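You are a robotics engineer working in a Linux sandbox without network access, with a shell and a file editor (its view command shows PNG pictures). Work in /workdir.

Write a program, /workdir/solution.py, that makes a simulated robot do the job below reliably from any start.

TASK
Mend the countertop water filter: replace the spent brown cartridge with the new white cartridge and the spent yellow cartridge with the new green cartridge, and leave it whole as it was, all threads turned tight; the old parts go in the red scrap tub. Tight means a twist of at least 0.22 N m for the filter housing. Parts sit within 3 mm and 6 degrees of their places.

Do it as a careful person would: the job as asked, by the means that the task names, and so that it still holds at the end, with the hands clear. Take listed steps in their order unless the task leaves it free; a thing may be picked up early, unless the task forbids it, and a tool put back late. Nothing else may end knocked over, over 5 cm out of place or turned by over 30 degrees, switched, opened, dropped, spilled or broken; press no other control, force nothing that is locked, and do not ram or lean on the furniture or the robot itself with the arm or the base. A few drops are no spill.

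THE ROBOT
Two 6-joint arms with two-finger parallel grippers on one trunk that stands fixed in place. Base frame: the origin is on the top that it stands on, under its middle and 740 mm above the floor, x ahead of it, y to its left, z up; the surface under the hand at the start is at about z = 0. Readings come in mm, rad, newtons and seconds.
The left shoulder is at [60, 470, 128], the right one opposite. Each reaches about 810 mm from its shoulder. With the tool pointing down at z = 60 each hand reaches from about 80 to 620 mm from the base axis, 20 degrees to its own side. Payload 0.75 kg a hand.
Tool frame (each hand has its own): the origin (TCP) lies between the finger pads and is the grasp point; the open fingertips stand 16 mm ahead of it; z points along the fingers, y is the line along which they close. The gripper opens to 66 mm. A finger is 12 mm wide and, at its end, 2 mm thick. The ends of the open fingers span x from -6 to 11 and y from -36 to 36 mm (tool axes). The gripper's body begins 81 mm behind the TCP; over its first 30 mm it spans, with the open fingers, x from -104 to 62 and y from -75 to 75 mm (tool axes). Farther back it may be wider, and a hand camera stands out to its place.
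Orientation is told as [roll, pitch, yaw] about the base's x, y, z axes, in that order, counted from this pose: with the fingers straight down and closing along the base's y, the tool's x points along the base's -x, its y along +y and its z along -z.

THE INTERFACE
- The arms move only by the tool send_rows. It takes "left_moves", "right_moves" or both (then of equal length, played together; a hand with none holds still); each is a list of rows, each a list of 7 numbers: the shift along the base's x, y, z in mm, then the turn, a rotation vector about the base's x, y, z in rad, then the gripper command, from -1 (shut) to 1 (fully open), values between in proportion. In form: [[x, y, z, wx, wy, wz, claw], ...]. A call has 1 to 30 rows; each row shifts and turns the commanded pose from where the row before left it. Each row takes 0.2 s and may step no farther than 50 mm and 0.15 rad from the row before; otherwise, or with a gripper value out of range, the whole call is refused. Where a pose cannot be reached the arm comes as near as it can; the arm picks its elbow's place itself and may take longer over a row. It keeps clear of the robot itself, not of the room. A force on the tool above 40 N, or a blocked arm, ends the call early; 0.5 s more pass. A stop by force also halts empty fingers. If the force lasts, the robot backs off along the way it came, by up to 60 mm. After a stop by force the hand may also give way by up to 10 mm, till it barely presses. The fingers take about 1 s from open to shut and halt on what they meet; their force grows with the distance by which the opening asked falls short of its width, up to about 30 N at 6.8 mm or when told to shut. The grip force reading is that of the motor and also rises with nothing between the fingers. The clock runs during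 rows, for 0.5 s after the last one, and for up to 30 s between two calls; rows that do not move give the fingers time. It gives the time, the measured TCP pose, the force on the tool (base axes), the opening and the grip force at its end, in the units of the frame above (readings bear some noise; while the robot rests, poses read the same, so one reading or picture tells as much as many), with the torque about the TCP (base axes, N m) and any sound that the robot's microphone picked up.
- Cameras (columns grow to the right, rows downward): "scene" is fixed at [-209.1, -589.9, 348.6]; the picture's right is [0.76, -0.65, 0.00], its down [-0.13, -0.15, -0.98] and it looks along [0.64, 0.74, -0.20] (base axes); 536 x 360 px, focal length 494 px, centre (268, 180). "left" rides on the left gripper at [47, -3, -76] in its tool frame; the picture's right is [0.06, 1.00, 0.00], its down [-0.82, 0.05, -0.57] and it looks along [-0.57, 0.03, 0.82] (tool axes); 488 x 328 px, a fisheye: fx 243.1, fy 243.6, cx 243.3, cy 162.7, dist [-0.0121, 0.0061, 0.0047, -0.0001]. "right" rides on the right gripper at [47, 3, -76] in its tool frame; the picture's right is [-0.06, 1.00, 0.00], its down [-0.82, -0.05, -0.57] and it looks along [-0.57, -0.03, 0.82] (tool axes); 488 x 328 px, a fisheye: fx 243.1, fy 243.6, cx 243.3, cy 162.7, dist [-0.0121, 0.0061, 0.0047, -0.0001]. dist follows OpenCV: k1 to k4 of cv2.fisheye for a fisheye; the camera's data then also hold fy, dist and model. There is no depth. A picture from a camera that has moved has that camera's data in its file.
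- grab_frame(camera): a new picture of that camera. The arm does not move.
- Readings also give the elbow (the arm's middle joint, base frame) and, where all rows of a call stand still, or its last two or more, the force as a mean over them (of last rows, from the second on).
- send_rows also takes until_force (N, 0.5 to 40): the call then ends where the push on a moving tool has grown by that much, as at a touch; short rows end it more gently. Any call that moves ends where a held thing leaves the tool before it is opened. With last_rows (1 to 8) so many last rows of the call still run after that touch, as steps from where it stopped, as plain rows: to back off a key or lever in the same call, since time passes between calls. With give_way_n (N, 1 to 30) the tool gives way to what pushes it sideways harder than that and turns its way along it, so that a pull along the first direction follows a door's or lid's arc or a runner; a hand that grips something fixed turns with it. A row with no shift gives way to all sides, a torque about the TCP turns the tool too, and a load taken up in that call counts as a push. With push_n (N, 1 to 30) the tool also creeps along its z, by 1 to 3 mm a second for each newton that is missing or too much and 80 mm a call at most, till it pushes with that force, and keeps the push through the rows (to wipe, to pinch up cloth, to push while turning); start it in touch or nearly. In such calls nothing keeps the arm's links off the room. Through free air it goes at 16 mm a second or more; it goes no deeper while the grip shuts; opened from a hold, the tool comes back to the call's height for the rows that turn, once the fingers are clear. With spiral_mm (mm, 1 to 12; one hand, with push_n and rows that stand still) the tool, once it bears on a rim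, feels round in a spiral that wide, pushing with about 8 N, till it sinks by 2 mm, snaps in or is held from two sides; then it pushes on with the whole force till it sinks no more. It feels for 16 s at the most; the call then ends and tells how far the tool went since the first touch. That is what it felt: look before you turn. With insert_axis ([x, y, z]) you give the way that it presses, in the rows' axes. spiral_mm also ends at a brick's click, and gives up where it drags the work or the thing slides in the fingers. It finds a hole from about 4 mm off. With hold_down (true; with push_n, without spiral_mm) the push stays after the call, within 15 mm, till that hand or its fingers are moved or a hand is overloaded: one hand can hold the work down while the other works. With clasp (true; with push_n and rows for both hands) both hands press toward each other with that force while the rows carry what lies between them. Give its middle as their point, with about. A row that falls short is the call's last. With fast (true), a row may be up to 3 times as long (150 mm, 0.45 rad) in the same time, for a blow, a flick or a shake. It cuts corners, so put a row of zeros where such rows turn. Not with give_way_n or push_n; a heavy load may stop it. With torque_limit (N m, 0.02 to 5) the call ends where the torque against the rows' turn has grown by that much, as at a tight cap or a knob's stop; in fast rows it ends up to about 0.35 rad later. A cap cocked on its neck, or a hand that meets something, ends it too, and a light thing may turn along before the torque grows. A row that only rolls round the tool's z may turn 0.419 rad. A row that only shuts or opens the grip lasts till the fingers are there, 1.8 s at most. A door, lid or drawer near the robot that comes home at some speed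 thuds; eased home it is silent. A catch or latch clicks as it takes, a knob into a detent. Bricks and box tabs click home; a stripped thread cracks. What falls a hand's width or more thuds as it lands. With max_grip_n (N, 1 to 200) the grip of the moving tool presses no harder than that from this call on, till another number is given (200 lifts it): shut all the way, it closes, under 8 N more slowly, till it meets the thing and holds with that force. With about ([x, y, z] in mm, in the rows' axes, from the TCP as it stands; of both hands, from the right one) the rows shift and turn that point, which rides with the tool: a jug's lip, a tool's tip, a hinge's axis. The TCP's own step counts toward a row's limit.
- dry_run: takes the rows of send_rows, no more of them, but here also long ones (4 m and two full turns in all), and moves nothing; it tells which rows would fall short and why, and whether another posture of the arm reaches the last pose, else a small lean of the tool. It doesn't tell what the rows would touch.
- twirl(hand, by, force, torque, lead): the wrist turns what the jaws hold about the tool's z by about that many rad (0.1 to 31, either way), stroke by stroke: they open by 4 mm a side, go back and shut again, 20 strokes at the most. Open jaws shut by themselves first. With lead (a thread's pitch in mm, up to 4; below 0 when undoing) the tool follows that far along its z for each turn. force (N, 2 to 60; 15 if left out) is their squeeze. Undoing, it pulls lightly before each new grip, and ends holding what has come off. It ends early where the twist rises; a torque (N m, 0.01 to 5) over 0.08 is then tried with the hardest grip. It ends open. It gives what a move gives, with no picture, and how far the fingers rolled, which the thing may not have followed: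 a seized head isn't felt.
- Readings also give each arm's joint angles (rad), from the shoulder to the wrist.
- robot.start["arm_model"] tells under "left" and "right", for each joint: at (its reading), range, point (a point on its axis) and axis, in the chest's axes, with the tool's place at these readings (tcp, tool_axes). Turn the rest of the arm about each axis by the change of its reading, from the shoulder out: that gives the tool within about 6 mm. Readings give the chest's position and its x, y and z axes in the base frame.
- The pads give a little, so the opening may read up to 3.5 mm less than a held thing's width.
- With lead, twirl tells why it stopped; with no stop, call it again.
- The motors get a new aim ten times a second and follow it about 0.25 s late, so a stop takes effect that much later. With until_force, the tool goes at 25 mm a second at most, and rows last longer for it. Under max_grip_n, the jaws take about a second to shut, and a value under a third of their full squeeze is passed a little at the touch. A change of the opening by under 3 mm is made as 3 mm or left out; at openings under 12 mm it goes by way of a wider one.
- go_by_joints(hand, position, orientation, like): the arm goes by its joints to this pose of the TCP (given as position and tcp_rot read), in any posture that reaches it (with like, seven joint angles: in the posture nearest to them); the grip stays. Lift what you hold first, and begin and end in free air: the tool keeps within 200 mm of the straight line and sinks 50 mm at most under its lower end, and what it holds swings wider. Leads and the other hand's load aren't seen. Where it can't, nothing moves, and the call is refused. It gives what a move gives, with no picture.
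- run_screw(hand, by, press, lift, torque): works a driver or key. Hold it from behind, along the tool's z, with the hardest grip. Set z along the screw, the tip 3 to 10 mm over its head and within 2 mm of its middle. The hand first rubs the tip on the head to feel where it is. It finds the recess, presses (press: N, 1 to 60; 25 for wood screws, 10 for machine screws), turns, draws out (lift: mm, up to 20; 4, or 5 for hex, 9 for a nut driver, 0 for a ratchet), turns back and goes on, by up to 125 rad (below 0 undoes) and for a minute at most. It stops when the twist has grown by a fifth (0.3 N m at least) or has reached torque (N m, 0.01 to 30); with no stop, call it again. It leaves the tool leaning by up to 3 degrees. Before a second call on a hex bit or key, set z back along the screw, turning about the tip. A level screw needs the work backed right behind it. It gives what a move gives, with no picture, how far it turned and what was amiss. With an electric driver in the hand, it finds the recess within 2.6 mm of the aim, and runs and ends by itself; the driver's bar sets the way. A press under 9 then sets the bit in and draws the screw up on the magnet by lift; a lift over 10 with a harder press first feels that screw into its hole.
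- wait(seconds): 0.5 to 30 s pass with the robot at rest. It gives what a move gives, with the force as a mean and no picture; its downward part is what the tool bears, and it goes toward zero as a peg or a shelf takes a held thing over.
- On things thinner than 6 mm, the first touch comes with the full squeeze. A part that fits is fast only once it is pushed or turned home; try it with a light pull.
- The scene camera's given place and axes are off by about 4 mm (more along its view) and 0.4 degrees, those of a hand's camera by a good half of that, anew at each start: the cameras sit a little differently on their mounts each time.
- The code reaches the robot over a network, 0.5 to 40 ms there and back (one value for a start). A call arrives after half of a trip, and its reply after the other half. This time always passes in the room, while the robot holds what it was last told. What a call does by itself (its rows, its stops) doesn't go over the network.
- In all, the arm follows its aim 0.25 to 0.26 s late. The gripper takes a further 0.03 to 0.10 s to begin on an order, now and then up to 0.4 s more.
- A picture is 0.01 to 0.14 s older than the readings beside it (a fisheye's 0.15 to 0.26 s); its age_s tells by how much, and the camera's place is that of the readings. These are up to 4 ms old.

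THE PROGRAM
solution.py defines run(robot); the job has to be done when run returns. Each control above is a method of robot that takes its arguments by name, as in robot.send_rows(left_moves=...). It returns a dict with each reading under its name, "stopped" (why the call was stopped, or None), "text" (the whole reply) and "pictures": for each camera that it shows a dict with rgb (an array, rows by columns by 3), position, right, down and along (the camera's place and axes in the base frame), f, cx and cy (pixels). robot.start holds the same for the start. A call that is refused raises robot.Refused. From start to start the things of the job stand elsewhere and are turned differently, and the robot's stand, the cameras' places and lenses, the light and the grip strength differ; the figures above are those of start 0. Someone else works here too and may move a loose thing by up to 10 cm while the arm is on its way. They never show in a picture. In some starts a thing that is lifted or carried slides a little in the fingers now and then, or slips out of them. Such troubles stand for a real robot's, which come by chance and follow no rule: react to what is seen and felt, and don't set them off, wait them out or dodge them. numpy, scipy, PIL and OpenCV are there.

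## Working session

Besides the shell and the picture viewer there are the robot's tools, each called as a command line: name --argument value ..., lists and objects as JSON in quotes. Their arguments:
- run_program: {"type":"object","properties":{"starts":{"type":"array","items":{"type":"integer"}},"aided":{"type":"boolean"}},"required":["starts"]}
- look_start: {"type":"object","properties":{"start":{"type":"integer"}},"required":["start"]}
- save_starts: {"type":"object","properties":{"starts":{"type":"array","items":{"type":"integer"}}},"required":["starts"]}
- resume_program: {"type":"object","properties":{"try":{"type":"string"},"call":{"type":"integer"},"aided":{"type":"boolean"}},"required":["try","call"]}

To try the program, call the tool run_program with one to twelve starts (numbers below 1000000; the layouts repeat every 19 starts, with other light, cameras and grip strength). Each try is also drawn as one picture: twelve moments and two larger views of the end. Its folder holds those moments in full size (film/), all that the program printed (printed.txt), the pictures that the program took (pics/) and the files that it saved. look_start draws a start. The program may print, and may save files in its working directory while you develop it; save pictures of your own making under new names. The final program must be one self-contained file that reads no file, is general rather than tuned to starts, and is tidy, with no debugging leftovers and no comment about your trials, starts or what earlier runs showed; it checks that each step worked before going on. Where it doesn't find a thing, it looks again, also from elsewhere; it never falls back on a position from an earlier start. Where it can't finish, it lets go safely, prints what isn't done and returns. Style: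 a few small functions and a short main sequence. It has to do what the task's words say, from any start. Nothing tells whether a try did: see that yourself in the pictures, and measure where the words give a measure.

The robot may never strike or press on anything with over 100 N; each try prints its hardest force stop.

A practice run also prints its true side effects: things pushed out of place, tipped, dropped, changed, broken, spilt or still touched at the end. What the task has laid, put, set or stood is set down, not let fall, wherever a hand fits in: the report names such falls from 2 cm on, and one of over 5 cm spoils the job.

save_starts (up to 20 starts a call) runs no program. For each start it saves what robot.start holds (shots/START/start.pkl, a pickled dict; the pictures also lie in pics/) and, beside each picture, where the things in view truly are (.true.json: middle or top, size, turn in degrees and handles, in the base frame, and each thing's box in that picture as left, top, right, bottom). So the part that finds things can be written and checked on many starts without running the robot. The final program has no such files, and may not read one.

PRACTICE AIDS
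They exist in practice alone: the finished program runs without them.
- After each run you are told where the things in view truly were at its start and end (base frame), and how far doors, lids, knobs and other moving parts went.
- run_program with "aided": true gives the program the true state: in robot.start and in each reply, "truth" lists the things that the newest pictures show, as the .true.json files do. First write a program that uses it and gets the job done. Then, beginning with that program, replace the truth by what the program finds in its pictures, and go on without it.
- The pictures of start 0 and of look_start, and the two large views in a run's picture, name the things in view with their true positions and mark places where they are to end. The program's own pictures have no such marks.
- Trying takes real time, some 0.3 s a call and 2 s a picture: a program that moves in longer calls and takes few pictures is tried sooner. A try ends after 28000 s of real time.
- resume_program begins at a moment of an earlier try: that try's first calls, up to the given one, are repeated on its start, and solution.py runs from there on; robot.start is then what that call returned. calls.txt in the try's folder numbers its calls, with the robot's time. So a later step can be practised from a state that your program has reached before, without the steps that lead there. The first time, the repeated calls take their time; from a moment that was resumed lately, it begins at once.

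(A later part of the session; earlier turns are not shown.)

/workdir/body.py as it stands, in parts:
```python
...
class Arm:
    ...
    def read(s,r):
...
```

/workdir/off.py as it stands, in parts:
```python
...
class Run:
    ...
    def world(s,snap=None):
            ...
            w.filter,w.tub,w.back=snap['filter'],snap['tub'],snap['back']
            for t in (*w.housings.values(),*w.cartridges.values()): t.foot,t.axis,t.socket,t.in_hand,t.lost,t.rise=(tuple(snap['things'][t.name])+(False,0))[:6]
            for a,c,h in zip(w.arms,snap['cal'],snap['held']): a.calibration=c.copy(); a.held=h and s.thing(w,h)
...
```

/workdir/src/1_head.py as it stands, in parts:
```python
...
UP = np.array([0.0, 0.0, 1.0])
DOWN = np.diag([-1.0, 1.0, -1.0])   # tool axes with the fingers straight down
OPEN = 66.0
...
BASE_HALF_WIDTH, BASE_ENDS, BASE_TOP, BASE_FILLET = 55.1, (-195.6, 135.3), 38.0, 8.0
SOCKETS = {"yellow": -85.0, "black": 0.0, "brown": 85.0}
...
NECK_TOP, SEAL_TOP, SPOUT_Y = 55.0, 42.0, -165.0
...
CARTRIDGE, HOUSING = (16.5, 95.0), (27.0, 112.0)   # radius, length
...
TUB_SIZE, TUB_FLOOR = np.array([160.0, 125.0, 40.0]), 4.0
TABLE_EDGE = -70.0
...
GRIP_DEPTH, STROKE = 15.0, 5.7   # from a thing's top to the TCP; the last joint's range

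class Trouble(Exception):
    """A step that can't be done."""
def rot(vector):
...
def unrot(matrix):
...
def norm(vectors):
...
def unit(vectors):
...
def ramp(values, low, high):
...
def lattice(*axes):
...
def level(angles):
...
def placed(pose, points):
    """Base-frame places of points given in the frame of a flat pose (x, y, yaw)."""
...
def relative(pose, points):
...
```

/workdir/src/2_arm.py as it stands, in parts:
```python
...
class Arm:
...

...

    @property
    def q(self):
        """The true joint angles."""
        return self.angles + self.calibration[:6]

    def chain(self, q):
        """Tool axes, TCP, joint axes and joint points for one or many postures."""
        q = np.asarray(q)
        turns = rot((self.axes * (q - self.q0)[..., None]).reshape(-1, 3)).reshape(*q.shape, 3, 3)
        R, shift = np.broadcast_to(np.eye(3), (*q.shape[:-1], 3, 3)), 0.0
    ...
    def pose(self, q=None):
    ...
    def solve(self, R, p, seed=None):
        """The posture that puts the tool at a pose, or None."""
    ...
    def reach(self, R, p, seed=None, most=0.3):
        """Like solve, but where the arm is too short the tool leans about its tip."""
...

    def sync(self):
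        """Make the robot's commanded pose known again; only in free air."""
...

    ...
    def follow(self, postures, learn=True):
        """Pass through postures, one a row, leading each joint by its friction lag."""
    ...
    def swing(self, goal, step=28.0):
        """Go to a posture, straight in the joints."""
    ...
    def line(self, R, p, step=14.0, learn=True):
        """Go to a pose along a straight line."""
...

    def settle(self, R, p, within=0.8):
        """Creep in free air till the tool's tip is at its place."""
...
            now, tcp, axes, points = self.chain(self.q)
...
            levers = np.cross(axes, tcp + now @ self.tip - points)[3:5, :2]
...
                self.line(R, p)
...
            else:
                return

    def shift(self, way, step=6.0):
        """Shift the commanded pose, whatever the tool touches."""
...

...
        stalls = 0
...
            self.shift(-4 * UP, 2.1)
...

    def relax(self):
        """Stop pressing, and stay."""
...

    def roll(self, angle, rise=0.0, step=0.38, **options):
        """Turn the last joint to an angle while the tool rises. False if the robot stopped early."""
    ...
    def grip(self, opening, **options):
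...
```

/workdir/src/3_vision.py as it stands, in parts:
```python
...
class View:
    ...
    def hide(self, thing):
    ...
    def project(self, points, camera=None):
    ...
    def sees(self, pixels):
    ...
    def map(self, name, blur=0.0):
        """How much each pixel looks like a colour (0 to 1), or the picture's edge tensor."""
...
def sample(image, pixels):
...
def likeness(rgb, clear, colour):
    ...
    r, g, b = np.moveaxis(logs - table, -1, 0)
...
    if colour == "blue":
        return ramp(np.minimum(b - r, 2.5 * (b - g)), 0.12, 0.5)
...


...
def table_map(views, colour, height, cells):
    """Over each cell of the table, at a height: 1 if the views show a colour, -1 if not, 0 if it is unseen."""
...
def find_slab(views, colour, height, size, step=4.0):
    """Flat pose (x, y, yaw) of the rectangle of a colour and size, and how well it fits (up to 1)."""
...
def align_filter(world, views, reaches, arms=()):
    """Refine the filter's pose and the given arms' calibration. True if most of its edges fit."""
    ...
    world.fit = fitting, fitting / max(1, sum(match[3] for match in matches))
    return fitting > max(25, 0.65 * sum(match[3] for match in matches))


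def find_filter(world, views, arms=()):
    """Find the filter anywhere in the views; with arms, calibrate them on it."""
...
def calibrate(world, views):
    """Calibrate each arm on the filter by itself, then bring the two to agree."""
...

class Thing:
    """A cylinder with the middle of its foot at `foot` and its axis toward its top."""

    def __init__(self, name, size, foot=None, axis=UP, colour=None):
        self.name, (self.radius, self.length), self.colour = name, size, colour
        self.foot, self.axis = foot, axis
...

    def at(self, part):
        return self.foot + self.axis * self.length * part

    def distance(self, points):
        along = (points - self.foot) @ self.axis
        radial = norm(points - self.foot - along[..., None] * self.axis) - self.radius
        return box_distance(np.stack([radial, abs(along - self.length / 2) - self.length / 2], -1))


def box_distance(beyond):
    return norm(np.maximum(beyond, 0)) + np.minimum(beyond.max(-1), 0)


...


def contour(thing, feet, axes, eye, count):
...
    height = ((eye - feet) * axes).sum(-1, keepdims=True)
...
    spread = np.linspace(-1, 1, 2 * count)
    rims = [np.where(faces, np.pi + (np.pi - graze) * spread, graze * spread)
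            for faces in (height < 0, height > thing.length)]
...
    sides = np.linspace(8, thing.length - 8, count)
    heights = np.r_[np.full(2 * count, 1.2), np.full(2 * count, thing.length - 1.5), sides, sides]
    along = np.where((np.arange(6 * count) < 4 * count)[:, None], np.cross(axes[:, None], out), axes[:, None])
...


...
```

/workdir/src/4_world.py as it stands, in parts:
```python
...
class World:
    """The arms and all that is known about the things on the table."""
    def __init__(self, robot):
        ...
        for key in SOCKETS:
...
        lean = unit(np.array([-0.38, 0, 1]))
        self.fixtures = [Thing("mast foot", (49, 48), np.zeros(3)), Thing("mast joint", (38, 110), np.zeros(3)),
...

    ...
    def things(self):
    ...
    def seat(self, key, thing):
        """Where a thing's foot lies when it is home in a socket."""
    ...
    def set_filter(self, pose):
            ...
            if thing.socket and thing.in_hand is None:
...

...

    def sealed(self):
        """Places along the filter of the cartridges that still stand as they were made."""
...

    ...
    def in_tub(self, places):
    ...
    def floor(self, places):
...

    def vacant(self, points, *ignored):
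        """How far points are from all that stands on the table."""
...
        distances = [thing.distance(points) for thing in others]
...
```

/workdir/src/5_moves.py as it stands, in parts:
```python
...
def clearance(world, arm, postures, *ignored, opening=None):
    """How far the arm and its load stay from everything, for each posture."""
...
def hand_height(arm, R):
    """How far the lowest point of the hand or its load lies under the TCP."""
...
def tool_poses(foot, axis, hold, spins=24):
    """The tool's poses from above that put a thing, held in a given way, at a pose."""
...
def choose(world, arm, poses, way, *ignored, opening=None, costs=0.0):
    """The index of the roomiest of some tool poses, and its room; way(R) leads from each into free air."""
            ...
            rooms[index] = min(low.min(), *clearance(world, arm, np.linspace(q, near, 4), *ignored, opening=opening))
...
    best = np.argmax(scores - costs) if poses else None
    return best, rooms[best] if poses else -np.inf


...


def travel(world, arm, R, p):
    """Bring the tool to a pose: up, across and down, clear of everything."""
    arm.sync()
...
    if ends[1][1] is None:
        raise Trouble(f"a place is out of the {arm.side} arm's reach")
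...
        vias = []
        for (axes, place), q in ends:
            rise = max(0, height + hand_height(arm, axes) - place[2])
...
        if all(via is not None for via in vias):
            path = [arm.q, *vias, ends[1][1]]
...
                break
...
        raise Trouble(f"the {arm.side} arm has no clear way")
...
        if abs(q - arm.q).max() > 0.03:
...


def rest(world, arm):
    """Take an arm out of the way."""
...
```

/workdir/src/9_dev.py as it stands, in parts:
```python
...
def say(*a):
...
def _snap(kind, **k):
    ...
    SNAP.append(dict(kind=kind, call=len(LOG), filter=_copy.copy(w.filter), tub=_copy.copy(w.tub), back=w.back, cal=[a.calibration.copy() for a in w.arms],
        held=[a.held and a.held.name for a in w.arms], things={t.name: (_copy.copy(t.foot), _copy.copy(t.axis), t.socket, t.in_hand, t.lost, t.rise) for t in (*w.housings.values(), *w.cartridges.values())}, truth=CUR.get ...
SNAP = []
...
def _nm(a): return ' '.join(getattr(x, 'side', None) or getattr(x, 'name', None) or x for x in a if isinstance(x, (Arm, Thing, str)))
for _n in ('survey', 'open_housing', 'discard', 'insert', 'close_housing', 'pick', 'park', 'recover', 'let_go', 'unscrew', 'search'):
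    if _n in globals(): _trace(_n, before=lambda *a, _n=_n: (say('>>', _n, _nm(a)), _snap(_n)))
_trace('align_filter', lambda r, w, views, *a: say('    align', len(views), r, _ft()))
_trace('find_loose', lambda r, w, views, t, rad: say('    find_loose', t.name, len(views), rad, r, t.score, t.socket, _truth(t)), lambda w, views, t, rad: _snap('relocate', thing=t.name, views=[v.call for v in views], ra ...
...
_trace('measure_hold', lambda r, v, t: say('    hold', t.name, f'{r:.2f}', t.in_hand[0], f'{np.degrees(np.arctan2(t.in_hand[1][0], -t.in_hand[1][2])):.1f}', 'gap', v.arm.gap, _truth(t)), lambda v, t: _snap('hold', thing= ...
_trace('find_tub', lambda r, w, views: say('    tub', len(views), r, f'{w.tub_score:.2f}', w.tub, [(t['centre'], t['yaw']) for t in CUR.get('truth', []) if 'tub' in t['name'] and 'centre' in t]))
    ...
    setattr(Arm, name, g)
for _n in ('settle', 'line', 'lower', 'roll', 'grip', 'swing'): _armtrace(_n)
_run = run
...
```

```bash
cd /workdir && python3 - <<'E'
s=open('src/3_vision.py').read()
a=s.index('class Thing:')
s=s[:a]+'''class Thing:
    """A cylinder with the middle of its foot at `foot` and its axis toward its top."""

    def __init__(self, name, size, foot=None, axis=UP, colour=None):
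        self.name, (self.radius, self.length), self.colour = name, size, colour
        self.foot, self.axis = foot, axis
        self.lost = foot is None   # whether it has to be sought before it is taken
        self.socket = None         # the socket that it sits in or on
        self.in_hand = None        # foot and axis in the tool's frame while it is held

    def at(self, part):
        return self.foot + self.axis * self.length * part

    def distance(self, points):
        along = (points - self.foot) @ self.axis
        radial = norm(points - self.foot - along[..., None] * self.axis) - self.radius
        return box_distance(np.stack([radial, abs(along - self.length / 2) - self.length / 2], -1))


def box_distance(beyond):
    return norm(np.maximum(beyond, 0)) + np.minimum(beyond.max(-1), 0)


def radial_ways(feet, axes, eye, angles):
    """For many poses, the ways out from the axis at some angles from the side that faces the eye."""
    near = unit(np.cross(axes, np.cross(eye - feet, axes)))[:, None]
    return np.cos(angles)[..., None] * near + np.sin(angles)[..., None] * np.cross(axes[:, None], near)


def contour(thing, feet, axes, eye, count):
    """Points on the outline of a thing at many poses, and its tangents, in six runs of `count` points."""
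    height = ((eye - feet) * axes).sum(-1, keepdims=True)
    graze = np.arccos(np.minimum(thing.radius / (norm(np.cross(eye - feet, axes))[:, None] + 1e-9), 1))
    spread = np.linspace(-1, 1, 2 * count)
    rims = [np.where(faces, np.pi + (np.pi - graze) * spread, graze * spread)
            for faces in (height < 0, height > thing.length)]
    out = radial_ways(feet, axes, eye, np.hstack([*rims, graze * np.ones(count), -graze * np.ones(count)]))
    sides = np.linspace(8, thing.length - 8, count)
    heights = np.r_[np.full(2 * count, 1.2), np.full(2 * count, thing.length - 1.5), sides, sides]
    along = np.where((np.arange(6 * count) < 4 * count)[:, None], np.cross(axes[:, None], out), axes[:, None])
    return feet[:, None] + heights[:, None] * axes[:, None] + (thing.radius - 0.2) * out, along


def squash(values, half):
    return values / (abs(values) + half)


def collar_evidence(view, feet, axes, blur):
    """How much a white ring stands out where a housing's mouth would be (-1 to 1)."""
    out = radial_ways(feet, axes, view.eye, np.linspace(-1.1, 1.1, 9))
    pixels = [view.project(feet[:, None] + radius * out + height * axes[:, None]) for radius, height in COLLAR]
    outer, ring, inner = (sample(view.map("glow", 0.5 * blur), one) for one in pixels)
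    return ((squash(ring - inner, 0.15) + 0.6 * squash(ring - outer, 0.15)) / 1.6 * view.sees(pixels[1])).mean(1)


def evidence(view, thing, feet, axes, blur, count):
    """How well a view shows a thing at each of many poses (up to 1), and how much of its outline is in sight."""
    points, along = contour(thing, feet, axes, view.eye, count)
    pixels = view.project(points)
    tangents = unit(view.project(points + along) - pixels)
    tensor, tx, ty = sample(view.map("edges", blur), pixels), tangents[..., 0], tangents[..., 1]
    lengthwise = tensor[..., 0] * tx * tx + 2 * tensor[..., 1] * tx * ty + tensor[..., 2] * ty * ty
    crosswise = tensor[..., 0] + tensor[..., 2] - lengthwise
    score = squash(np.maximum(np.sqrt(abs(crosswise)) - 1.5 * np.sqrt(abs(lengthwise)), 0), 0.015)
    if thing.colour:
        outward = tangents[..., ::-1] * [1, -1]
        middle = view.project(feet + axes * thing.length / 2)[:, None]
        outward *= np.sign(((pixels - middle) * outward).sum(-1, keepdims=True)) * (1 + 1.5 * blur)
        inner, outer = (sample(view.map(thing.colour, blur), pixels + way) for way in (-outward, outward))
        if thing.in_hand is None:
            score = 0.5 * score * (0.3 + 0.7 * ramp(inner, 0, 0.5)) + 0.5 * squash(inner - outer, 0.15)
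        else:   # the hand's shade changes its colour
            score = 0.7 * score + 0.3 * squash(np.maximum(inner - outer, 0), 0.15)
    else:
        score = 0.7 * score + 0.4 * collar_evidence(view, feet, axes, blur)[:, None]
    seen, runs = view.sees(pixels), norm(np.diff(pixels.reshape(len(feet), 6, count, 2), axis=2)).sum(2)
    weights = seen * np.repeat(ramp(runs, 0, 12), count, 1)
    return (score * weights).sum(1) / np.maximum(weights.sum(1), 1.2 * count), seen.mean(1)


def rate(views, thing, feet, axes, blur=0.5, count=10):
    """The views' evidence for each pose, weighted by how well they can see it."""
    total, weights = 0.0, 0.02
    for view in views:
        score, seen = evidence(view, thing, feet, axes, blur, count)
        weight = seen ** 2 * (300 / norm(feet - view.eye)) ** 2
        total, weights = total + weight * score, weights + weight
    return total / weights


def climb(views, thing, shape, start, spread, stiffness=0.0):
    """Narrow a cloud of pose parameters, which shape() turns into feet and axes, down to: score, foot, axis."""
    random, best, scatter = np.random.default_rng(0), np.array(start, float), np.diag(np.square(spread))
    for blur in (2.5, 2.0, 1.5, 1.0, 0.7, 0.5, 0.5):
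        trials = random.multivariate_normal(best, scatter, 20 * len(best) ** 2)
        scores = rate(views, thing, *shape(trials), blur) - stiffness * (((trials - start) / spread) ** 2).sum(1)
        elite = trials[np.argsort(-scores)[:len(trials) // 8]]
        best, scatter = elite.mean(0), 1.5 * np.cov(elite.T) + np.diag(np.square(spread)) / 900
    feet, axes = shape(best[None])
    return rate(views, thing, feet, axes)[0], feet[0], axes[0]


def peaks(places, scores, count, apart=25.0):
    """Indices of the best scores at places that lie apart."""
    scores, found = scores.copy(), []
    while len(found) < count and scores.max(initial=0) > 0:
        found.append(scores.argmax())
        scores[norm(places - places[found[-1]]) < apart] = 0
    return found


def find_thing(world, views, thing, middle, radius, lying):
    """Best pose of a thing that stands or lies near a place: score, foot, axis."""
    def shape(x):
        axes = level(x[:, 2]) if lying else np.tile(UP, (len(x), 1))
        ground = np.c_[x[:, :2], world.floor(x[:, :2])]
        return ground + lying * (UP * thing.radius - axes * thing.length / 2), axes

    step = 7.0 if lying or radius > 40 else 3.0
    span = np.arange(-(radius // step), radius // step + 1) * step
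    trials = lattice(span, span) + middle[:2]
    room = world.vacant(np.c_[trials, world.floor(trials) + thing.radius], thing)
    trials = trials[(room > thing.radius - 10) & (trials[:, 0] > TABLE_EDGE)]
    if lying:
        headings = np.arange(0, np.pi if thing.colour else 2 * np.pi, np.pi / 14)
        trials = np.c_[np.repeat(trials, len(headings), 0), np.tile(headings, len(trials))]
    found = [(0.0, thing.foot, thing.axis)]
    if len(trials):
        scores = np.concatenate([rate(views, thing, *shape(part), 2.5, 4)
                                 for part in np.array_split(trials, len(trials) // 5000 + 1)])
        found += [climb(views, thing, shape, trials[index], (3.0, 3.0, 0.1)[:2 + lying])
                  for index in peaks(trials[:, :2], scores, 5)]
    return max(found, key=lambda one: one[0])


def rate_in_socket(world, views, thing, key):
    """How well the views show a thing standing loose in or on a socket."""
    foot = world.seat(key, thing) + (0 if thing.colour else UP * THREAD_RISE)
    return climb(views, thing, lambda x: (foot + x, np.tile(UP, (len(x), 1))), np.zeros(3), (1.5, 1.5, 1.0), 0.01)[0]


def measure_hold(view, thing):
    """Refine how a held thing sits between the fingers; it may have slid or pivoted."""
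    (R, p), (foot, axis) = view.arm.pose(), thing.in_hand
    pivot = foot - axis * (foot @ axis)

    def shape(x):
        axes = rot(np.outer(x[:, 3], [0, 1, 0])) @ axis
        feet = pivot + np.outer(x[:, 0], np.cross([0, 1, 0], axis)) + np.outer(x[:, 1], [0, 1, 0])
        return (feet + axes * (foot @ axis + x[:, 2:3])) @ R.T + p, axes @ R.T

    near, far = (climb([view], thing, shape, np.zeros(4), spread, 0.008)
                 for spread in ((1.0, 0.8, 2.0, 0.012), (2.5, 0.8, 6.0, 0.12)))
    score, thing.foot, thing.axis = far if far[0] > near[0] + 0.06 else near
    thing.in_hand = (thing.foot - p) @ R, thing.axis @ R
    return score


'''
s=s.replace('''    if colour == "blue":''','''    if colour == "glow":
        return np.min([r, g, b], axis=0)
    if colour == "blue":''')
s=s.replace("return fitting > max(50, 0.6 *","return fitting > max(25, 0.65 *")
open('src/3_vision.py','w').write(s)

s=open('src/1_head.py').read()
s=s.replace("THREAD_PITCH, THREAD_TURN = 3.0, 6 * np.pi","THREAD_RISE, THREAD_TURN = 9.0, 6 * np.pi")
s=s.replace("TUB_SIZE,","COLLAR = (29.5, -3.0), (25.3, 5.0), (21.5, 14.0)   # radius and height outside, on and inside a housing's white ring\nTUB_SIZE,")
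open('src/1_head.py','w').write(s)

s=open('src/4_world.py').read()
s=s.replace('''        return self.in_tub(places) * TUB_FLOOR
''','''        """The height of what a thing would rest on."""
        local = relative(self.filter, np.c_[places, np.zeros(len(places))])[:, :2] - [0, np.mean(BASE_ENDS)]
        on_base = (abs(local) < [BASE_HALF_WIDTH - 5, np.ptp(BASE_ENDS) / 2 - 5]).all(1)
        return np.maximum(self.in_tub(places) * TUB_FLOOR, on_base * BASE_TOP)
''')
s=s.replace('''        others = [t for t in self.things() + self.fixtures if t not in ignored and t.in_hand is None]''','''        others = [t for t in self.things() + self.fixtures if t not in ignored and t.in_hand is None and not t.lost]''')
s=s.replace('''            self.housings[key].socket = self.cartridges[key].socket = key
''','''            for thing in (self.housings[key], self.cartridges[key]):
                thing.socket, thing.lost = key, False
''')
open('src/4_world.py','w').write(s)

s=open('src/2_arm.py').read()
a=s.index('    def settle'); b=s.index('    def shift')
s=s[:a]+'''    def settle(self, R, p, within=0.8):
        """Creep in free air till the tool's tip is at its place."""
        for _ in range(5):
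            now, tcp, axes, points = self.chain(self.q)
            miss = p + R @ self.tip - tcp - now @ self.tip
            tilt = 0 if self.solve(R, p, self.q) is None else norm(unrot(R @ now.T)[:2])
            levers = np.cross(axes, tcp + now @ self.tip - points)[3:5, :2]
            bend = np.linalg.lstsq(levers.T, miss[:2], rcond=0.2)[0]   # the wrist has the least friction
            if abs(miss[2]) > 4 or tilt > 0.016 or norm(miss[:2]) > 3:
                self.line(R, p)
            elif norm(miss[:2]) > within and (abs(bend) > self.STILL[3:5]).any():
                self.follow([self.q + np.r_[0, 0, 0, bend, 0]])
            else:
                return

'''+s[b:]
a=s.index('    def lower'); b=s.index('    def relax')
s=s[:a]+'''    def lower(self, height):
        """Go on down till the tool's tip meets something, expected at a height. Gives how far above that it is."""
        stalls = 0
        while stalls < (1 if self.tip_place[2] < height + 4 else 2) and self.tip_place[2] > height - 12:
            was = self.tip_place[2]
            self.shift(-4 * UP, 2.1)
            stalls = stalls + 1 if was - self.tip_place[2] < 1.2 else 0
        return self.tip_place[2] - height

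'''+s[b:]
s=s.replace('''    def sync(self):''','''    @property
    def tip_place(self):
        R, p = self.pose()
        return p + R @ self.tip

    def holds(self, thing):
        return abs(self.gap - 2 * thing.radius + 2) < 4

    def sync(self):''')
open('src/2_arm.py','w').write(s)

s=open('src/5_moves.py').read()
s=s.replace('''            scores[index] = min(rooms[index], 16) + 0.1 * min(rooms[index], 50) - abs(q[5] - arm.q[5]) - 2 * abs(q[3])
''','''            facing = -R[:, 0] @ level(world.filter[2])   # from the labels' side the camera sees the most
            scores[index] = min(rooms[index], 12) + 0.1 * min(rooms[index], 50) + 3 * facing - 2 * abs(q[3])
''')
a=s.index('def travel'); b=s.index('def rest')
s=s[:a]+'''def path_margin(world, arm, path):
    """By how much a path beats the room that it should have; near its ends, their room will do."""
    postures = np.vstack([path[0]] + [np.linspace(a, b, count + 1)[1:] for a, b, count in zip(path, path[1:], (5, 24, 5))])
    rooms, places = clearance(world, arm, postures), arm.pose(postures)[1]
    wanted = [rooms[end] - 2 + 0.25 * np.maximum(norm(places - places[end]) - 50, 0) for end in (0, -1)]
    return (rooms - np.minimum(np.minimum(*wanted), 25)).min()


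def travel(world, arm, R, p):
    """Bring the tool to a pose: up, across and down, clear of everything."""
    arm.sync()
    ends, best = [(arm.pose(), arm.q), ((R, p), arm.reach(R, p))], (-np.inf, None)
    if ends[1][1] is None:
        raise Trouble(f"a place is out of the {arm.side} arm's reach")
    for height, pull in sorted(lattice([45, 85, 130, 175, 225, 280][0 if arm.held else 2:], [0, 50, 110]).tolist(), key=sum):
        vias = []
        for (axes, place), q in ends:
            rise = max(0, height + hand_height(arm, axes) - place[2])
            vias.append(arm.reach(axes, place + UP * rise + unit((arm.shoulder - place) * [1, 1, 0]) * pull, q))
        if all(via is not None for via in vias):
            path = [arm.q, *vias, ends[1][1]]
            best = max(best, (path_margin(world, arm, path), path), key=lambda found: found[0])
            if best[0] >= 0:
                break
    if best[0] < -15:
        raise Trouble(f"the {arm.side} arm has no clear way")
    for straight, q in zip((True, False, True), best[1][1:]):
        if abs(q - arm.q).max() > 0.03:
            arm.line(*arm.pose(q)) if straight else arm.swing(q)


'''+s[b:]
open('src/5_moves.py','w').write(s)
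E
cat > src/6_looks.py <<'E'
# ---------------------------------------------------------------- looking

def look(arm):
    """A picture from where the hand is; it also tells how a held thing sits."""
    view = arm.look()
    if arm.held:
        if not arm.holds(arm.held):
            raise Trouble(f"the {arm.held.name} has left the {arm.side} hand")
        measure_hold(view, arm.held)
        view.hide(arm.held)
    return view


def look_round(arm, count):
    """Pictures all round the hand, by turning its last joint."""
    views = []
    for angle in np.linspace(-1, 1, count) * np.pi * (count - 1) / count * (1 if arm.q[5] < 0 else -1):
        arm.roll(angle)
        views.append(look(arm))
    return views


def lookout(arm):
    return np.array([200, 0.4 * arm.shoulder[1], 330 if arm.held else 300])


def search(world, arm, place, name, find):
    """Look from over a place, then from both lookouts, till find(views, radius) succeeds."""
    if place is not None:
        rest(world, world.other(arm))
        away = (place - arm.shoulder) * [1, 1, 0]
        over = arm.shoulder * [1, 1, 0] + unit(away) * np.clip(norm(away) - 40, 250, 490) + UP * 250
        travel(world, arm, DOWN, over + UP * (30 if arm.held else 0))
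        if find(look_round(arm, 6), 170):
            return
    views = []
    for one in (arm, world.other(arm)):
        travel(world, one, DOWN, lookout(one))
        views += look_round(one, 6)
        rest(world, one)
    if not find(views, 450):
        raise Trouble(f"the {name} isn't in sight")


def find_tub(world, views):
    tub, score = find_slab(views, "red", TUB_SIZE[2] - 3, TUB_SIZE[:2])
    if score > 0.35:
        corners = placed(tub, lattice([-0.5, 0.5], [-0.5, 0.5], [0]) * TUB_SIZE)
        world.tub, world.back = tub, max(world.back or 0, world.filter[0] + 130, corners[:, 0].max() + 10)
    world.tub_score = score
    return score > 0.35


def find_loose(world, views, thing, radius):
    """Look for a thing that stands or lies near its last place, or has dropped into a socket. True if it is seen."""
    middle = np.array([200.0, 0, 0]) if radius > 400 else thing.at(0.5)
    found = [(*find_thing(world, views, thing, middle, radius, False), None)]
    for key in SOCKETS:
        if world.housings[key].socket is None and not (thing.colour and world.filled(key)):
            found.append((rate_in_socket(world, views, thing, key) + 0.05, world.seat(key, thing), UP, key))
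    if max(one[0] for one in found) < SEEN + 0.08:
        found.append((*find_thing(world, views, thing, middle, radius, True), None))
    score, *state = max(found, key=lambda one: one[0])
    thing.score = [round(one[0], 2) for one in found]
    if score > SEEN:
        (thing.foot, thing.axis, thing.socket), thing.lost = state, False
        if thing.socket and not thing.colour:
            thing.rise = THREAD_RISE
        world.back = max(world.back, thing.foot[0] + 40)
    return score > SEEN


def survey(world):
    """Calibrate both arms and find everything on the table."""
    views = []
    for arm in world.arms:
        arm.sync()
        arm.line(arm.pose()[0], arm.pose()[1] * [1, 1, 0] + UP * 290)
        arm.swing(arm.solve(DOWN, lookout(arm)))
    for arm in world.arms:
        views += look_round(arm, 6)
    if not calibrate(world, views) or not find_tub(world, views):
        raise Trouble("the filter and the tub aren't both in sight")
    for arm, key in zip(world.arms[::-1], ("yellow", "brown")):
        rest(world, world.other(arm))
        travel(world, arm, DOWN, placed(world.filter, [-10, SOCKETS[key], 235]))
        views += look_round(arm, 4)
        align_filter(world, views, (12, 8, 5, 3), world.arms)
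    find_tub(world, views[:12])
    for key in ("white", "green"):
        find_loose(world, views[:12], world.cartridges[key], 450)


def locate(world, arm, thing):
    """Seek a thing whose place isn't known."""
    if thing.lost:
        search(world, arm, None if thing.foot is None else thing.at(0.5), thing.name,
               lambda views, radius: find_loose(world, views, thing, radius))


def track(world, arm, thing):
    """Refine a loose thing's pose by a picture from close by."""
    score, foot, axis = find_thing(world, [look(arm)], thing, thing.at(0.5), 20, thing.axis[2] < 0.7)
    thing.score = score
    if score < SEEN - 0.05:
        thing.lost = True
        raise Trouble(f"the {thing.name} isn't where it was")
    turned = thing.colour and axis @ thing.axis < 0
    thing.foot, thing.axis = (foot + axis * thing.length, -axis) if turned else (foot, axis)


def track_filter(world, arm):
    """Refine the filter's pose by a picture from close by, which is returned."""
    was, view = world.filter, look(arm)
    if not align_filter(world, [view], (8, 5, 3)):
        world.set_filter(was)
        search(world, arm, placed(was, [0, 0, 0]), "filter", lambda views, _: find_filter(world, views))
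        raise Trouble("the filter isn't where it was")
    return view


def check_tub(world, arm):
    cells = placed(world.tub, lattice(np.linspace(-0.4, 0.4, 13), np.linspace(-0.38, 0.38, 9), [0]) * TUB_SIZE)
    views = [look(arm)]
    red, brown, yellow = (table_map(views, colour, 20, cells[:, :2]) for colour in ("red", "brown", "yellow"))
    world.tub_score = (np.max([red, brown, yellow], axis=0) < -0.6).sum(), (red > 0).sum()
    if (np.max([red, brown, yellow], axis=0) < -0.6).sum() > 0.25 * (red > 0).sum():
        search(world, arm, placed(world.tub, [0, 0, 0]), "tub", lambda views, _: find_tub(world, views))
        raise Trouble("the tub isn't where it was")


E
cat > src/7_skills.py <<'E'
# ---------------------------------------------------------------- handling

UPRIGHT = (0,)   # angles between the fingers and the axis of what they grip
FOR_LAYING = (0.65, -0.65, 0.95, -0.95, 1.3, -1.3)
ANYHOW = (0, 0.25, -0.25, 0.5, -0.5, 0.95, -0.95, 1.57, -1.57)


def opening_for(thing):
    return min(OPEN, 2 * thing.radius + 20)


def best_grasp(world, arm, thing, angles):
    """The best tool pose to take a thing at one of some angles to its axis, or None."""
    poses, costs, lying = [], [], thing.axis[2] < 0.7
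    for angle in angles:
        axis = np.array([np.sin(angle), 0, -np.cos(angle)])
        hold = UP * (6 if lying and thing.colour else 0) - axis * (thing.length - GRIP_DEPTH), axis
        poses += tool_poses(thing.foot, thing.axis, hold)
        costs += [25 * (abs(angle) - angles[0])] * (len(poses) - len(costs))
    inside = [one for one in world.things() if thing.socket and one.socket == thing.socket]
    index, room = choose(world, arm, poses, lambda R: -60 * R[:, 2], thing, *inside,
                         opening=opening_for(thing), costs=np.array(costs))
    return poses[index] if room > 3 else None


def approach(world, arm, thing, angles):
    """Bring the open fingers round a thing, looking at it again from close by."""
    rest(world, world.other(arm))
    grasp, foot, axis = best_grasp(world, arm, thing, angles), thing.foot, thing.axis
    if grasp is None:
        raise Trouble(f"the {arm.side} hand can't get at the {thing.name}")
    R, p = grasp
    if arm.opening != opening_for(thing):
        arm.grip(opening_for(thing))
    travel(world, arm, R, p - 60 * R[:, 2])
    track_filter(world, arm) if thing.socket else track(world, arm, thing)
    turn = rot(np.cross(axis, thing.axis))
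    R, p = turn @ R, thing.foot + turn @ (p - foot)
    arm.line(R, p - 38 * R[:, 2])
    arm.settle(R, p - 38 * R[:, 2], 1.5)
    arm.line(R, p)
    if norm(arm.pose()[1] - p) > 10:
        thing.lost = not thing.socket
        raise Trouble(f"the {arm.side} fingers don't get round the {thing.name}")
    arm.settle(R, p)


def close_on(arm, thing):
    arm.grip(0.0)
    if not arm.holds(thing):
        thing.lost, thing.socket = True, None
        raise Trouble(f"the {arm.side} hand has missed the {thing.name}")


def lift(arm, thing, height):
    """Raise a gripped thing straight up till its foot is at a height."""
    R, p = arm.pose()
    axis = unit(thing.axis @ R * [1, 0, 1])
    middle = (thing.at(1) - thing.axis * GRIP_DEPTH - p) @ R * [1, 0, 1]
    arm.held, thing.in_hand = thing, (middle - axis * (thing.length - GRIP_DEPTH), axis)
    thing.socket, thing.rise = None, 0.0
    arm.line(R, p + UP * (height - arm.tip_place[2]), 10.0)
    look(arm)


def let_go(arm, opening=OPEN):
    """Open the fingers where they are and draw the hand back."""
    thing, (R, p) = arm.held, arm.pose()
    if thing:
        thing.foot, thing.axis = arm.tip_place, R @ thing.in_hand[1]
        arm.held = thing.in_hand = None
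    arm.relax()
    arm.grip(opening)
    arm.line(R, p - 62 * R[:, 2])


def pick(world, arm, thing, angles):
    approach(world, arm, thing, angles)
    close_on(arm, thing)
    lift(arm, thing, thing.foot[2] + 40)


def best_release(world, arm, goals, *ignored, costs=None):
    """The best of some goal poses (foot, axis) for the held thing, and the tool's pose for it."""
    options = [(index, pose) for index, goal in enumerate(goals) for pose in tool_poses(*goal, arm.held.in_hand)]
    costs = np.linspace(0, 4, len(goals)) if costs is None else costs
    best, room = choose(world, arm, [pose for _, pose in options], lambda R: UP * 40, *ignored,
                        opening=opening_for(arm.held), costs=np.array([costs[index] for index, _ in options]))
    if room < -8:
        raise Trouble(f"there is no room to set the {arm.held.name} down")
    return goals[options[best][0]], options[best][1]


def aim(arm, R, foot, axis):
    """The tool pose nearest to R that puts the held thing at a pose."""
    R = rot(np.cross(R @ arm.held.in_hand[1], axis)) @ R
    return R, foot - R @ arm.tip


def park(world, arm, *arms):
    """Set the held thing on the table, upright if the grip allows, within reach of some arms."""
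    thing = arm.held
    spots = free_spots(world, thing, arm.tip_place * [1, 1, 0], arm, *arms)
    goals = [(spot, UP) for spot in spots]
    if thing.in_hand[1][2] > -0.5:
        goals = [(spot + UP * thing.radius - axis * thing.length / 2, axis) for spot in spots
                 for axis in [unit((arm.shoulder - spot) * [1, 1, 0])]]
    (foot, axis), (R, p) = best_release(world, arm, goals)
    travel(world, arm, R, p + UP * 40)
    look(arm)
    R, p = aim(arm, R, foot, axis)
    arm.line(R, p + UP * 5, 10.0)
    if arm.lower(foot[2]) > 14:
        for other in world.things():
            other.lost |= other is not thing and not other.socket and norm(other.foot - foot) < 160
        raise Trouble(f"the {thing.name} doesn't come to rest on the table")
    let_go(arm, opening_for(thing))
    track(world, arm, thing)


def fetch(world, arm, thing, angles=UPRIGHT):
    """Get a thing into a hand; it is first stood up, or passed on by the other arm, if need be."""
    for _ in range(5):
        if arm.held is thing and (angles != UPRIGHT or thing.in_hand[1][2] < -0.97):
            return
        for one in world.arms:
            if one.held:
                park(world, one, arm)
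        locate(world, arm, thing)
        ways = [(arm, angles)] + [(one, ANYHOW[:count]) for count in (1, 7, 9) for one in (world.other(arm), arm)]
        way = next((way for way in ways if best_grasp(world, way[0], thing, way[1])), None)
        if way is None:
            break
        pick(world, way[0], thing, way[1])
    raise Trouble(f"the {arm.side} hand can't get at the {thing.name}")


def bring_home(world, arm, key, heights):
    """Hold a thing over its socket at each of some heights, aiming it anew by a picture."""
    def over(height):
        return aim(arm, R, world.seat(key, arm.held) * [1, 1, 0] + UP * height, UP)

    inside = [one for one in world.things() if one.socket == key]
    _, (R, _) = best_release(world, arm, [(world.seat(key, arm.held) + UP * 20, UP)], *inside)
    travel(world, arm, *over(heights[0]))
    for height in heights[1:]:
        track_filter(world, arm)
        arm.settle(*over(arm.tip_place[2]), 1.5)
        arm.line(*over(height), 10.0)
    track_filter(world, arm)
    arm.settle(*over(arm.tip_place[2]), 0.5)
    arm.line(*over(NECK_TOP), 5.0, learn=False)


# ---------------------------------------------------------------- threads

def regrip(arm, housing, way):
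    """Open, turn the hand back to the start of a stroke (1 tightens, -1 undoes) and grip again."""
    if arm.opening < OPEN:
        arm.grip(OPEN)
    arm.roll(-way * arm.spin * STROKE / 2)
    close_on(arm, housing)


def twist(arm, angle, **options):
    """Turn the gripped housing along its thread (above 0 tightens). Gives the angle turned."""
    first = arm.angles[5]
    arm.roll(arm.command[5] + arm.spin * angle, -angle * THREAD_RISE / THREAD_TURN, **options)
    return arm.spin * (arm.angles[5] - first)


def unscrew(world, arm, housing):
    """Undo a housing and lift it off its cartridge."""
    approach(world, arm, housing, UPRIGHT)
    for _ in range(int(THREAD_TURN / STROKE) + 1):
        regrip(arm, housing, -1)
        rise = min(THREAD_RISE - housing.rise, STROKE * THREAD_RISE / THREAD_TURN)
        if not arm.roll(-arm.spin * STROKE / 2, rise + 0.5) or not arm.holds(housing):
            raise Trouble(f"the {housing.name} doesn't turn")
        housing.rise += rise
        world.set_filter(world.filter)
    lift(arm, housing, BASE_TOP + CARTRIDGE[1] + 10)


def screw_down(arm, housing):
    """Turn a housing that sits on its thread till it meets the seal. Gives the angle turned."""
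    turned = 0.0
    while turned < THREAD_TURN + STROKE:
        regrip(arm, housing, 1)
        brisk = np.clip(THREAD_TURN - 1.0 - turned, 0, STROKE)
        for angle, step in ((brisk, 0.38), (STROKE - brisk, 0.08)):
            turned += twist(arm, angle, step=step, torque_limit=0.25) if angle else 0
            if arm.reply["stopped"]:
                return turned
    raise Trouble(f"the {housing.name} doesn't take its thread")


def tighten(arm, housing):
    for _ in range(8):
        twist(arm, 0.04)
        if arm.reply[arm.side + "_ft_torque"][2] > TIGHT:
            return
    raise Trouble(f"the {housing.name} doesn't get tight")


# ---------------------------------------------------------------- the job

def take_housing(world, arm, housing):
    locate(world, arm, housing)
    if housing.socket:
        unscrew(world, arm, housing)
    fetch(world, arm, housing)


def open_housing(world, arm, key):
    """Unscrew a housing and stand it on the table."""
    housing = world.housings[key]
    locate(world, arm, housing)
    if housing.socket:
        unscrew(world, arm, housing)
    if arm.held:
        park(world, arm)


def discard(world, thing):
    """Lay a spent cartridge in the tub."""
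    arm = min(world.arms, key=lambda one: norm(one.shoulder[:2] - world.tub[:2]))
    locate(world, min(world.arms, key=lambda one: norm(one.shoulder - thing.foot)), thing)
    if thing.in_hand is None and world.in_tub(thing.at(0.5)[None, :2])[0]:
        return
    fetch(world, arm, thing, FOR_LAYING)
    goals = []
    for across, heading in lattice([-30, 30, -15, 15, 0], [0, np.pi]):
        axis = level(world.tub[2] + heading) * np.cos(0.33) + UP * np.sin(0.33)
        middle = placed(world.tub, [0, across, TUB_FLOOR + thing.radius * np.cos(0.33)])
        goals.append((middle - axis * [1, 1, 0] * (thing.length / 2 + 8), axis))
    _, (R, p) = best_release(world, arm, goals)
    travel(world, arm, R, p + UP * 60)
    check_tub(world, arm)
    arm.line(R, p * [1, 1, 0] + UP * (TUB_FLOOR + thing.radius + 9), 8.0, learn=False)   # it pivots till it lies
    let_go(arm, 2 * thing.radius + 9)
    thing.axis = unit(thing.axis * [1, 1, 0])
    track(world, arm, thing)
    if not world.in_tub(thing.at(0.5)[None, :2])[0]:
        raise Trouble(f"the {thing.name} isn't in the tub")


def insert(world, arm, thing, key):
    """Seat a new cartridge in an open socket."""
    locate(world, arm, thing)
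    if thing.socket == key:
        return
    fetch(world, arm, thing)
    bring_home(world, arm, key, [NECK_TOP + 12])
    if arm.lower(BASE_TOP) > 6:
        raise Trouble(f"the {thing.name} doesn't go into its socket")
    let_go(arm, opening_for(thing))
    thing.socket = key
    thing.score = rate_in_socket(world, [track_filter(world, arm)], thing, key)
    if thing.score < SEEN - 0.1:
        thing.lost, thing.socket = True, None
        raise Trouble(f"the {thing.name} isn't seen in its socket")


def close_housing(world, arm, key):
    """Put a housing over its cartridge and screw it tight."""
    housing = world.housings[key]
    take_housing(world, arm, housing)
    bring_home(world, arm, key, [BASE_TOP + CARTRIDGE[1] + 12, NECK_TOP + 12])
    if arm.lower(SEAL_TOP + THREAD_RISE) > 10:
        raise Trouble(f"the {housing.name} doesn't go down to its thread")
    arm.relax()
    arm.held = housing.in_hand = None
    housing.socket, housing.rise = key, THREAD_RISE / 2
    if screw_down(arm, housing) < THREAD_TURN - 3:
        raise Trouble(f"the {housing.name} jams on its thread")
    tighten(arm, housing)
    housing.rise = 0.0
    let_go(arm)
    track_filter(world, arm)


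def recover(world):
    """After a mishap, bring each hand into free air and note what it has lost."""
    for arm in world.arms:
        thing = arm.held
        if thing and arm.holds(thing):
            R, p = arm.pose()
            clear = 40 if world.floor(arm.tip_place[None, :2])[0] < BASE_TOP else thing.length + 35
            arm.line(R, p + UP * max(0, clear - arm.tip_place[2]), 10.0)
        elif thing or arm.pose()[1][2] < 175:
            let_go(arm, opening_for(thing) if thing else max(arm.opening, min(OPEN, arm.gap + 20)))
            if thing:
                thing.lost = True


def attempt(world, step, *arguments):
    """Do a step, starting it anew after each mishap."""
    for _ in range(8):
        try:
            return step(world, *arguments)
        except Trouble as trouble:
            print("trying again:", trouble)
            recover(world)
    raise Trouble("it failed again and again")


def run(robot):
    world = World(robot)
    survey(world)
    for arm, spent, new in zip(world.arms, ("brown", "yellow"), ("white", "green")):
        attempt(world, open_housing, arm, spent)
        attempt(world, discard, world.cartridges[spent])
        attempt(world, insert, arm, world.cartridges[new], spent)
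        attempt(world, close_housing, arm, spent)
    for arm in world.arms:
        rest(world, arm)
    print("done")
E
python3 - <<'E'
s=open('/workdir/src/1_head.py').read()
s=s.replace("GRIP_DEPTH, STROKE","SEEN = 0.4     # the evidence from which on a thing counts as seen\nTIGHT = 0.55   # N m as read, which includes the wrist's friction\nGRIP_DEPTH, STROKE")
open('/workdir/src/1_head.py','w').write(s)
s=open('/workdir/src/3_vision.py').read()
s=s.replace('''        self.in_hand = None        #''','''        self.rise = 0.0            # how far a housing is up its thread
        self.in_hand = None        #''')
s=s.replace('''    foot = world.seat(key, thing) + (0 if thing.colour else UP * THREAD_RISE)''','''    foot = world.seat(key, thing) + UP * (0 if thing.colour else THREAD_RISE)''')
open('/workdir/src/3_vision.py','w').write(s)
s=open('/workdir/src/4_world.py').read()
s=s.replace("thing.foot, thing.axis = self.seat(thing.socket, thing), UP","thing.foot, thing.axis = self.seat(thing.socket, thing) + UP * thing.rise, UP")
s=s.replace('''    def sealed(self):''','''    def filled(self, key):
        return any(one.socket == key for one in self.cartridges.values())

    def sealed(self):''')
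open('/workdir/src/4_world.py','w').write(s)
s=open('/workdir/src/9_dev.py').read()
a=s.index("_trace('relocate'"); b=s.index("_trace('measure_hold'")
s=s[:a]+'''_trace('find_loose', lambda r, w, views, t, rad: say('    find_loose', t.name, len(views), rad, r, t.score, t.socket, _truth(t)), lambda w, views, t, rad: _snap('relocate', thing=t.name, views=[v.call for v in views], radius=rad))
_trace('find_thing', lambda r, w, views, t, m, rad, ly: rad == 20 and (_snap('track', thing=t.name, views=[v.call for v in views], middle=m, lying=ly), say('    see', t.name, f'{r[0]:.2f}')))
_trace('track', lambda r, w, a, t: say('    track', t.name, f'{t.score:.2f}', _truth(t)))
_trace('check_tub', lambda r, w, a: say('    check_tub', w.tub_score))
_trace('rate_in_socket', lambda r, w, v, t, k: say('    in_socket', t.name, k, f'{r:.2f}'))
_trace('path_margin', lambda r, *a: r < 0 and say('      margin', f'{r:.0f}'))
_trace('screw_down', lambda r, *a: say('    screw_down', f'{r:.2f}'))
_trace('twist', lambda r, arm, angle: angle < 0.1 and say('    tighten', f'{r:.3f}', arm.reply[arm.side + '_ft_torque'][2], arm.gap))
'''+s[b:]
s=s.replace("'recover', 'let_go', 'rest')","'recover', 'let_go', 'unscrew', 'search')")
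s=s.replace("t.socket, t.in_hand)","t.socket, t.in_hand, t.lost, t.rise)")
s=s.replace("for _n in ('settle', 'line', 'shift', 'roll', 'grip', 'swing')","for _n in ('settle', 'line', 'lower', 'roll', 'grip', 'swing')")
open('/workdir/src/9_dev.py','w').write(s)
s=open('/workdir/off.py').read()
s=s.replace("t.foot,t.axis,t.socket,t.in_hand=snap['things'][t.name]","t.foot,t.axis,t.socket,t.in_hand,t.lost,t.rise=(tuple(snap['things'][t.name])+(False,0))[:6]")
open('/workdir/off.py','w').write(s)
E
sh build.sh; cat > t6.py <<'E'
from off import *
for rn in sys.argv[1:]:
    r=Run(rn); last=None
    for sn in r.SNAP:
        if sn['kind']=='hold':
            w=r.world(sn); v=r.view(w,sn['views'][0]); t=r.thing(w,sn['thing'])
            if last and last[0]==t.name and v.call-last[2]<20: t.in_hand=last[1]
            s=measure_hold(v,t); last=(t.name,t.in_hand,v.call)
            print(v.call,t.name[:8],f'{s:.2f}',t.in_hand[0],f"{np.degrees(np.arctan2(t.in_hand[1][0],-t.in_hand[1][2])):.1f}",end=' | ')
        if sn['kind']=='relocate' and len(sn['views'])==1:
            w=r.world(sn); v=r.view(w,sn['views'][0]); t=r.thing(w,sn['thing']); s,f,a=find_thing(w,[v],t,t.at(.5),20,t.axis[2]<.7)
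            print('\n  track',v.call,t.name[:8],f'{s:.2f}',f)
E
python3 t6.py 011_start16 011_start0
```

```text
1342 core.py
100 housing  0.78 [ 3.3 -0.9 94.5] -1.0 | 105 housing  0.68 [ 3.  -0.4 94.3] -0.7 | 
  track 113 housing  0.70 [106.8 202.9   0. ]
130 brown ca 0.86 [-52.6  -0.2  59.3] 41.7 | 135 brown ca 0.64 [-51.9   0.6  59.2] 41.3 | 
  track 141 brown ca 0.62 [267.7 250.7  20.5]

  track 147 white ca 0.79 [-12.7 191.    0. ]
155 white ca 0.74 [ 0.1 -0.1 77.9] -0.2 | 160 white ca 0.80 [ 0.1  0.1 77.7] -0.3 | 167 white ca 0.81 [-0.3  0.2 78. ] -0.3 | 
  track 182 housing  0.60 [107.7 203.8   0. ]
189 housing  0.69 [ 1.2 -0.  95.8] -0.7 | 194 housing  0.73 [ 1.9 -0.7 95.9] -1.0 | 204 housing  0.74 [ 1.2 -1.2 95.1] -0.7 | 209 housing  0.82 [ 0.9 -1.4 95.7] -0.4 | 104 housing  0.66 [  2.7  -0.9 104.3] -0.3 | 108 housing  0.73 [  3.8  -0.9 104.3] -0.7 | 
  track 117 housing  0.68 [203.3 144.3   0. ]
131 brown ca 0.87 [-54.9  -0.2  57.6] 42.4 | 136 brown ca 0.78 [-53.8  -0.2  55.6] 42.5 | 
  track 142 brown ca 0.69 [401.9 234.   20.5]

  track 148 white ca 0.51 [223.1 -15.1   0. ]
161 white ca 0.68 [-0.7  0.1 79.4] 0.2 | 166 white ca 0.74 [-0.7  0.2 79.4] 0.1 | 170 white ca 0.70 [-1.8  0.1 80.2] 0.1 | 
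  track 194 housing  0.72 [203.2 145.3   0. ]
201 housing  0.70 [ 1.2  0.2 97.4] -0.4 | 206 housing  0.75 [ 1.6 -0.6 99. ] -0.5 | 217 housing  0.79 [ 1.2 -0.5 99.3] -0.4 | 221 housing  0.65 [ 1.5  0.5 96.6] -0.8 | 224 housing  0.67 [ 1.2  0.5 96.5] -0.8 | 227 housing  0.72 [-0.   0.5 96.5] -0.6 | 230 housing  0.63 [-0.8  0.3 97.3] -0.2 | 233 housing  0.53 [-0.6  0.5 97.6] -0.6 | 236 housing  0.69 [-0.3  1.1 97.7] -1.0 | 
```

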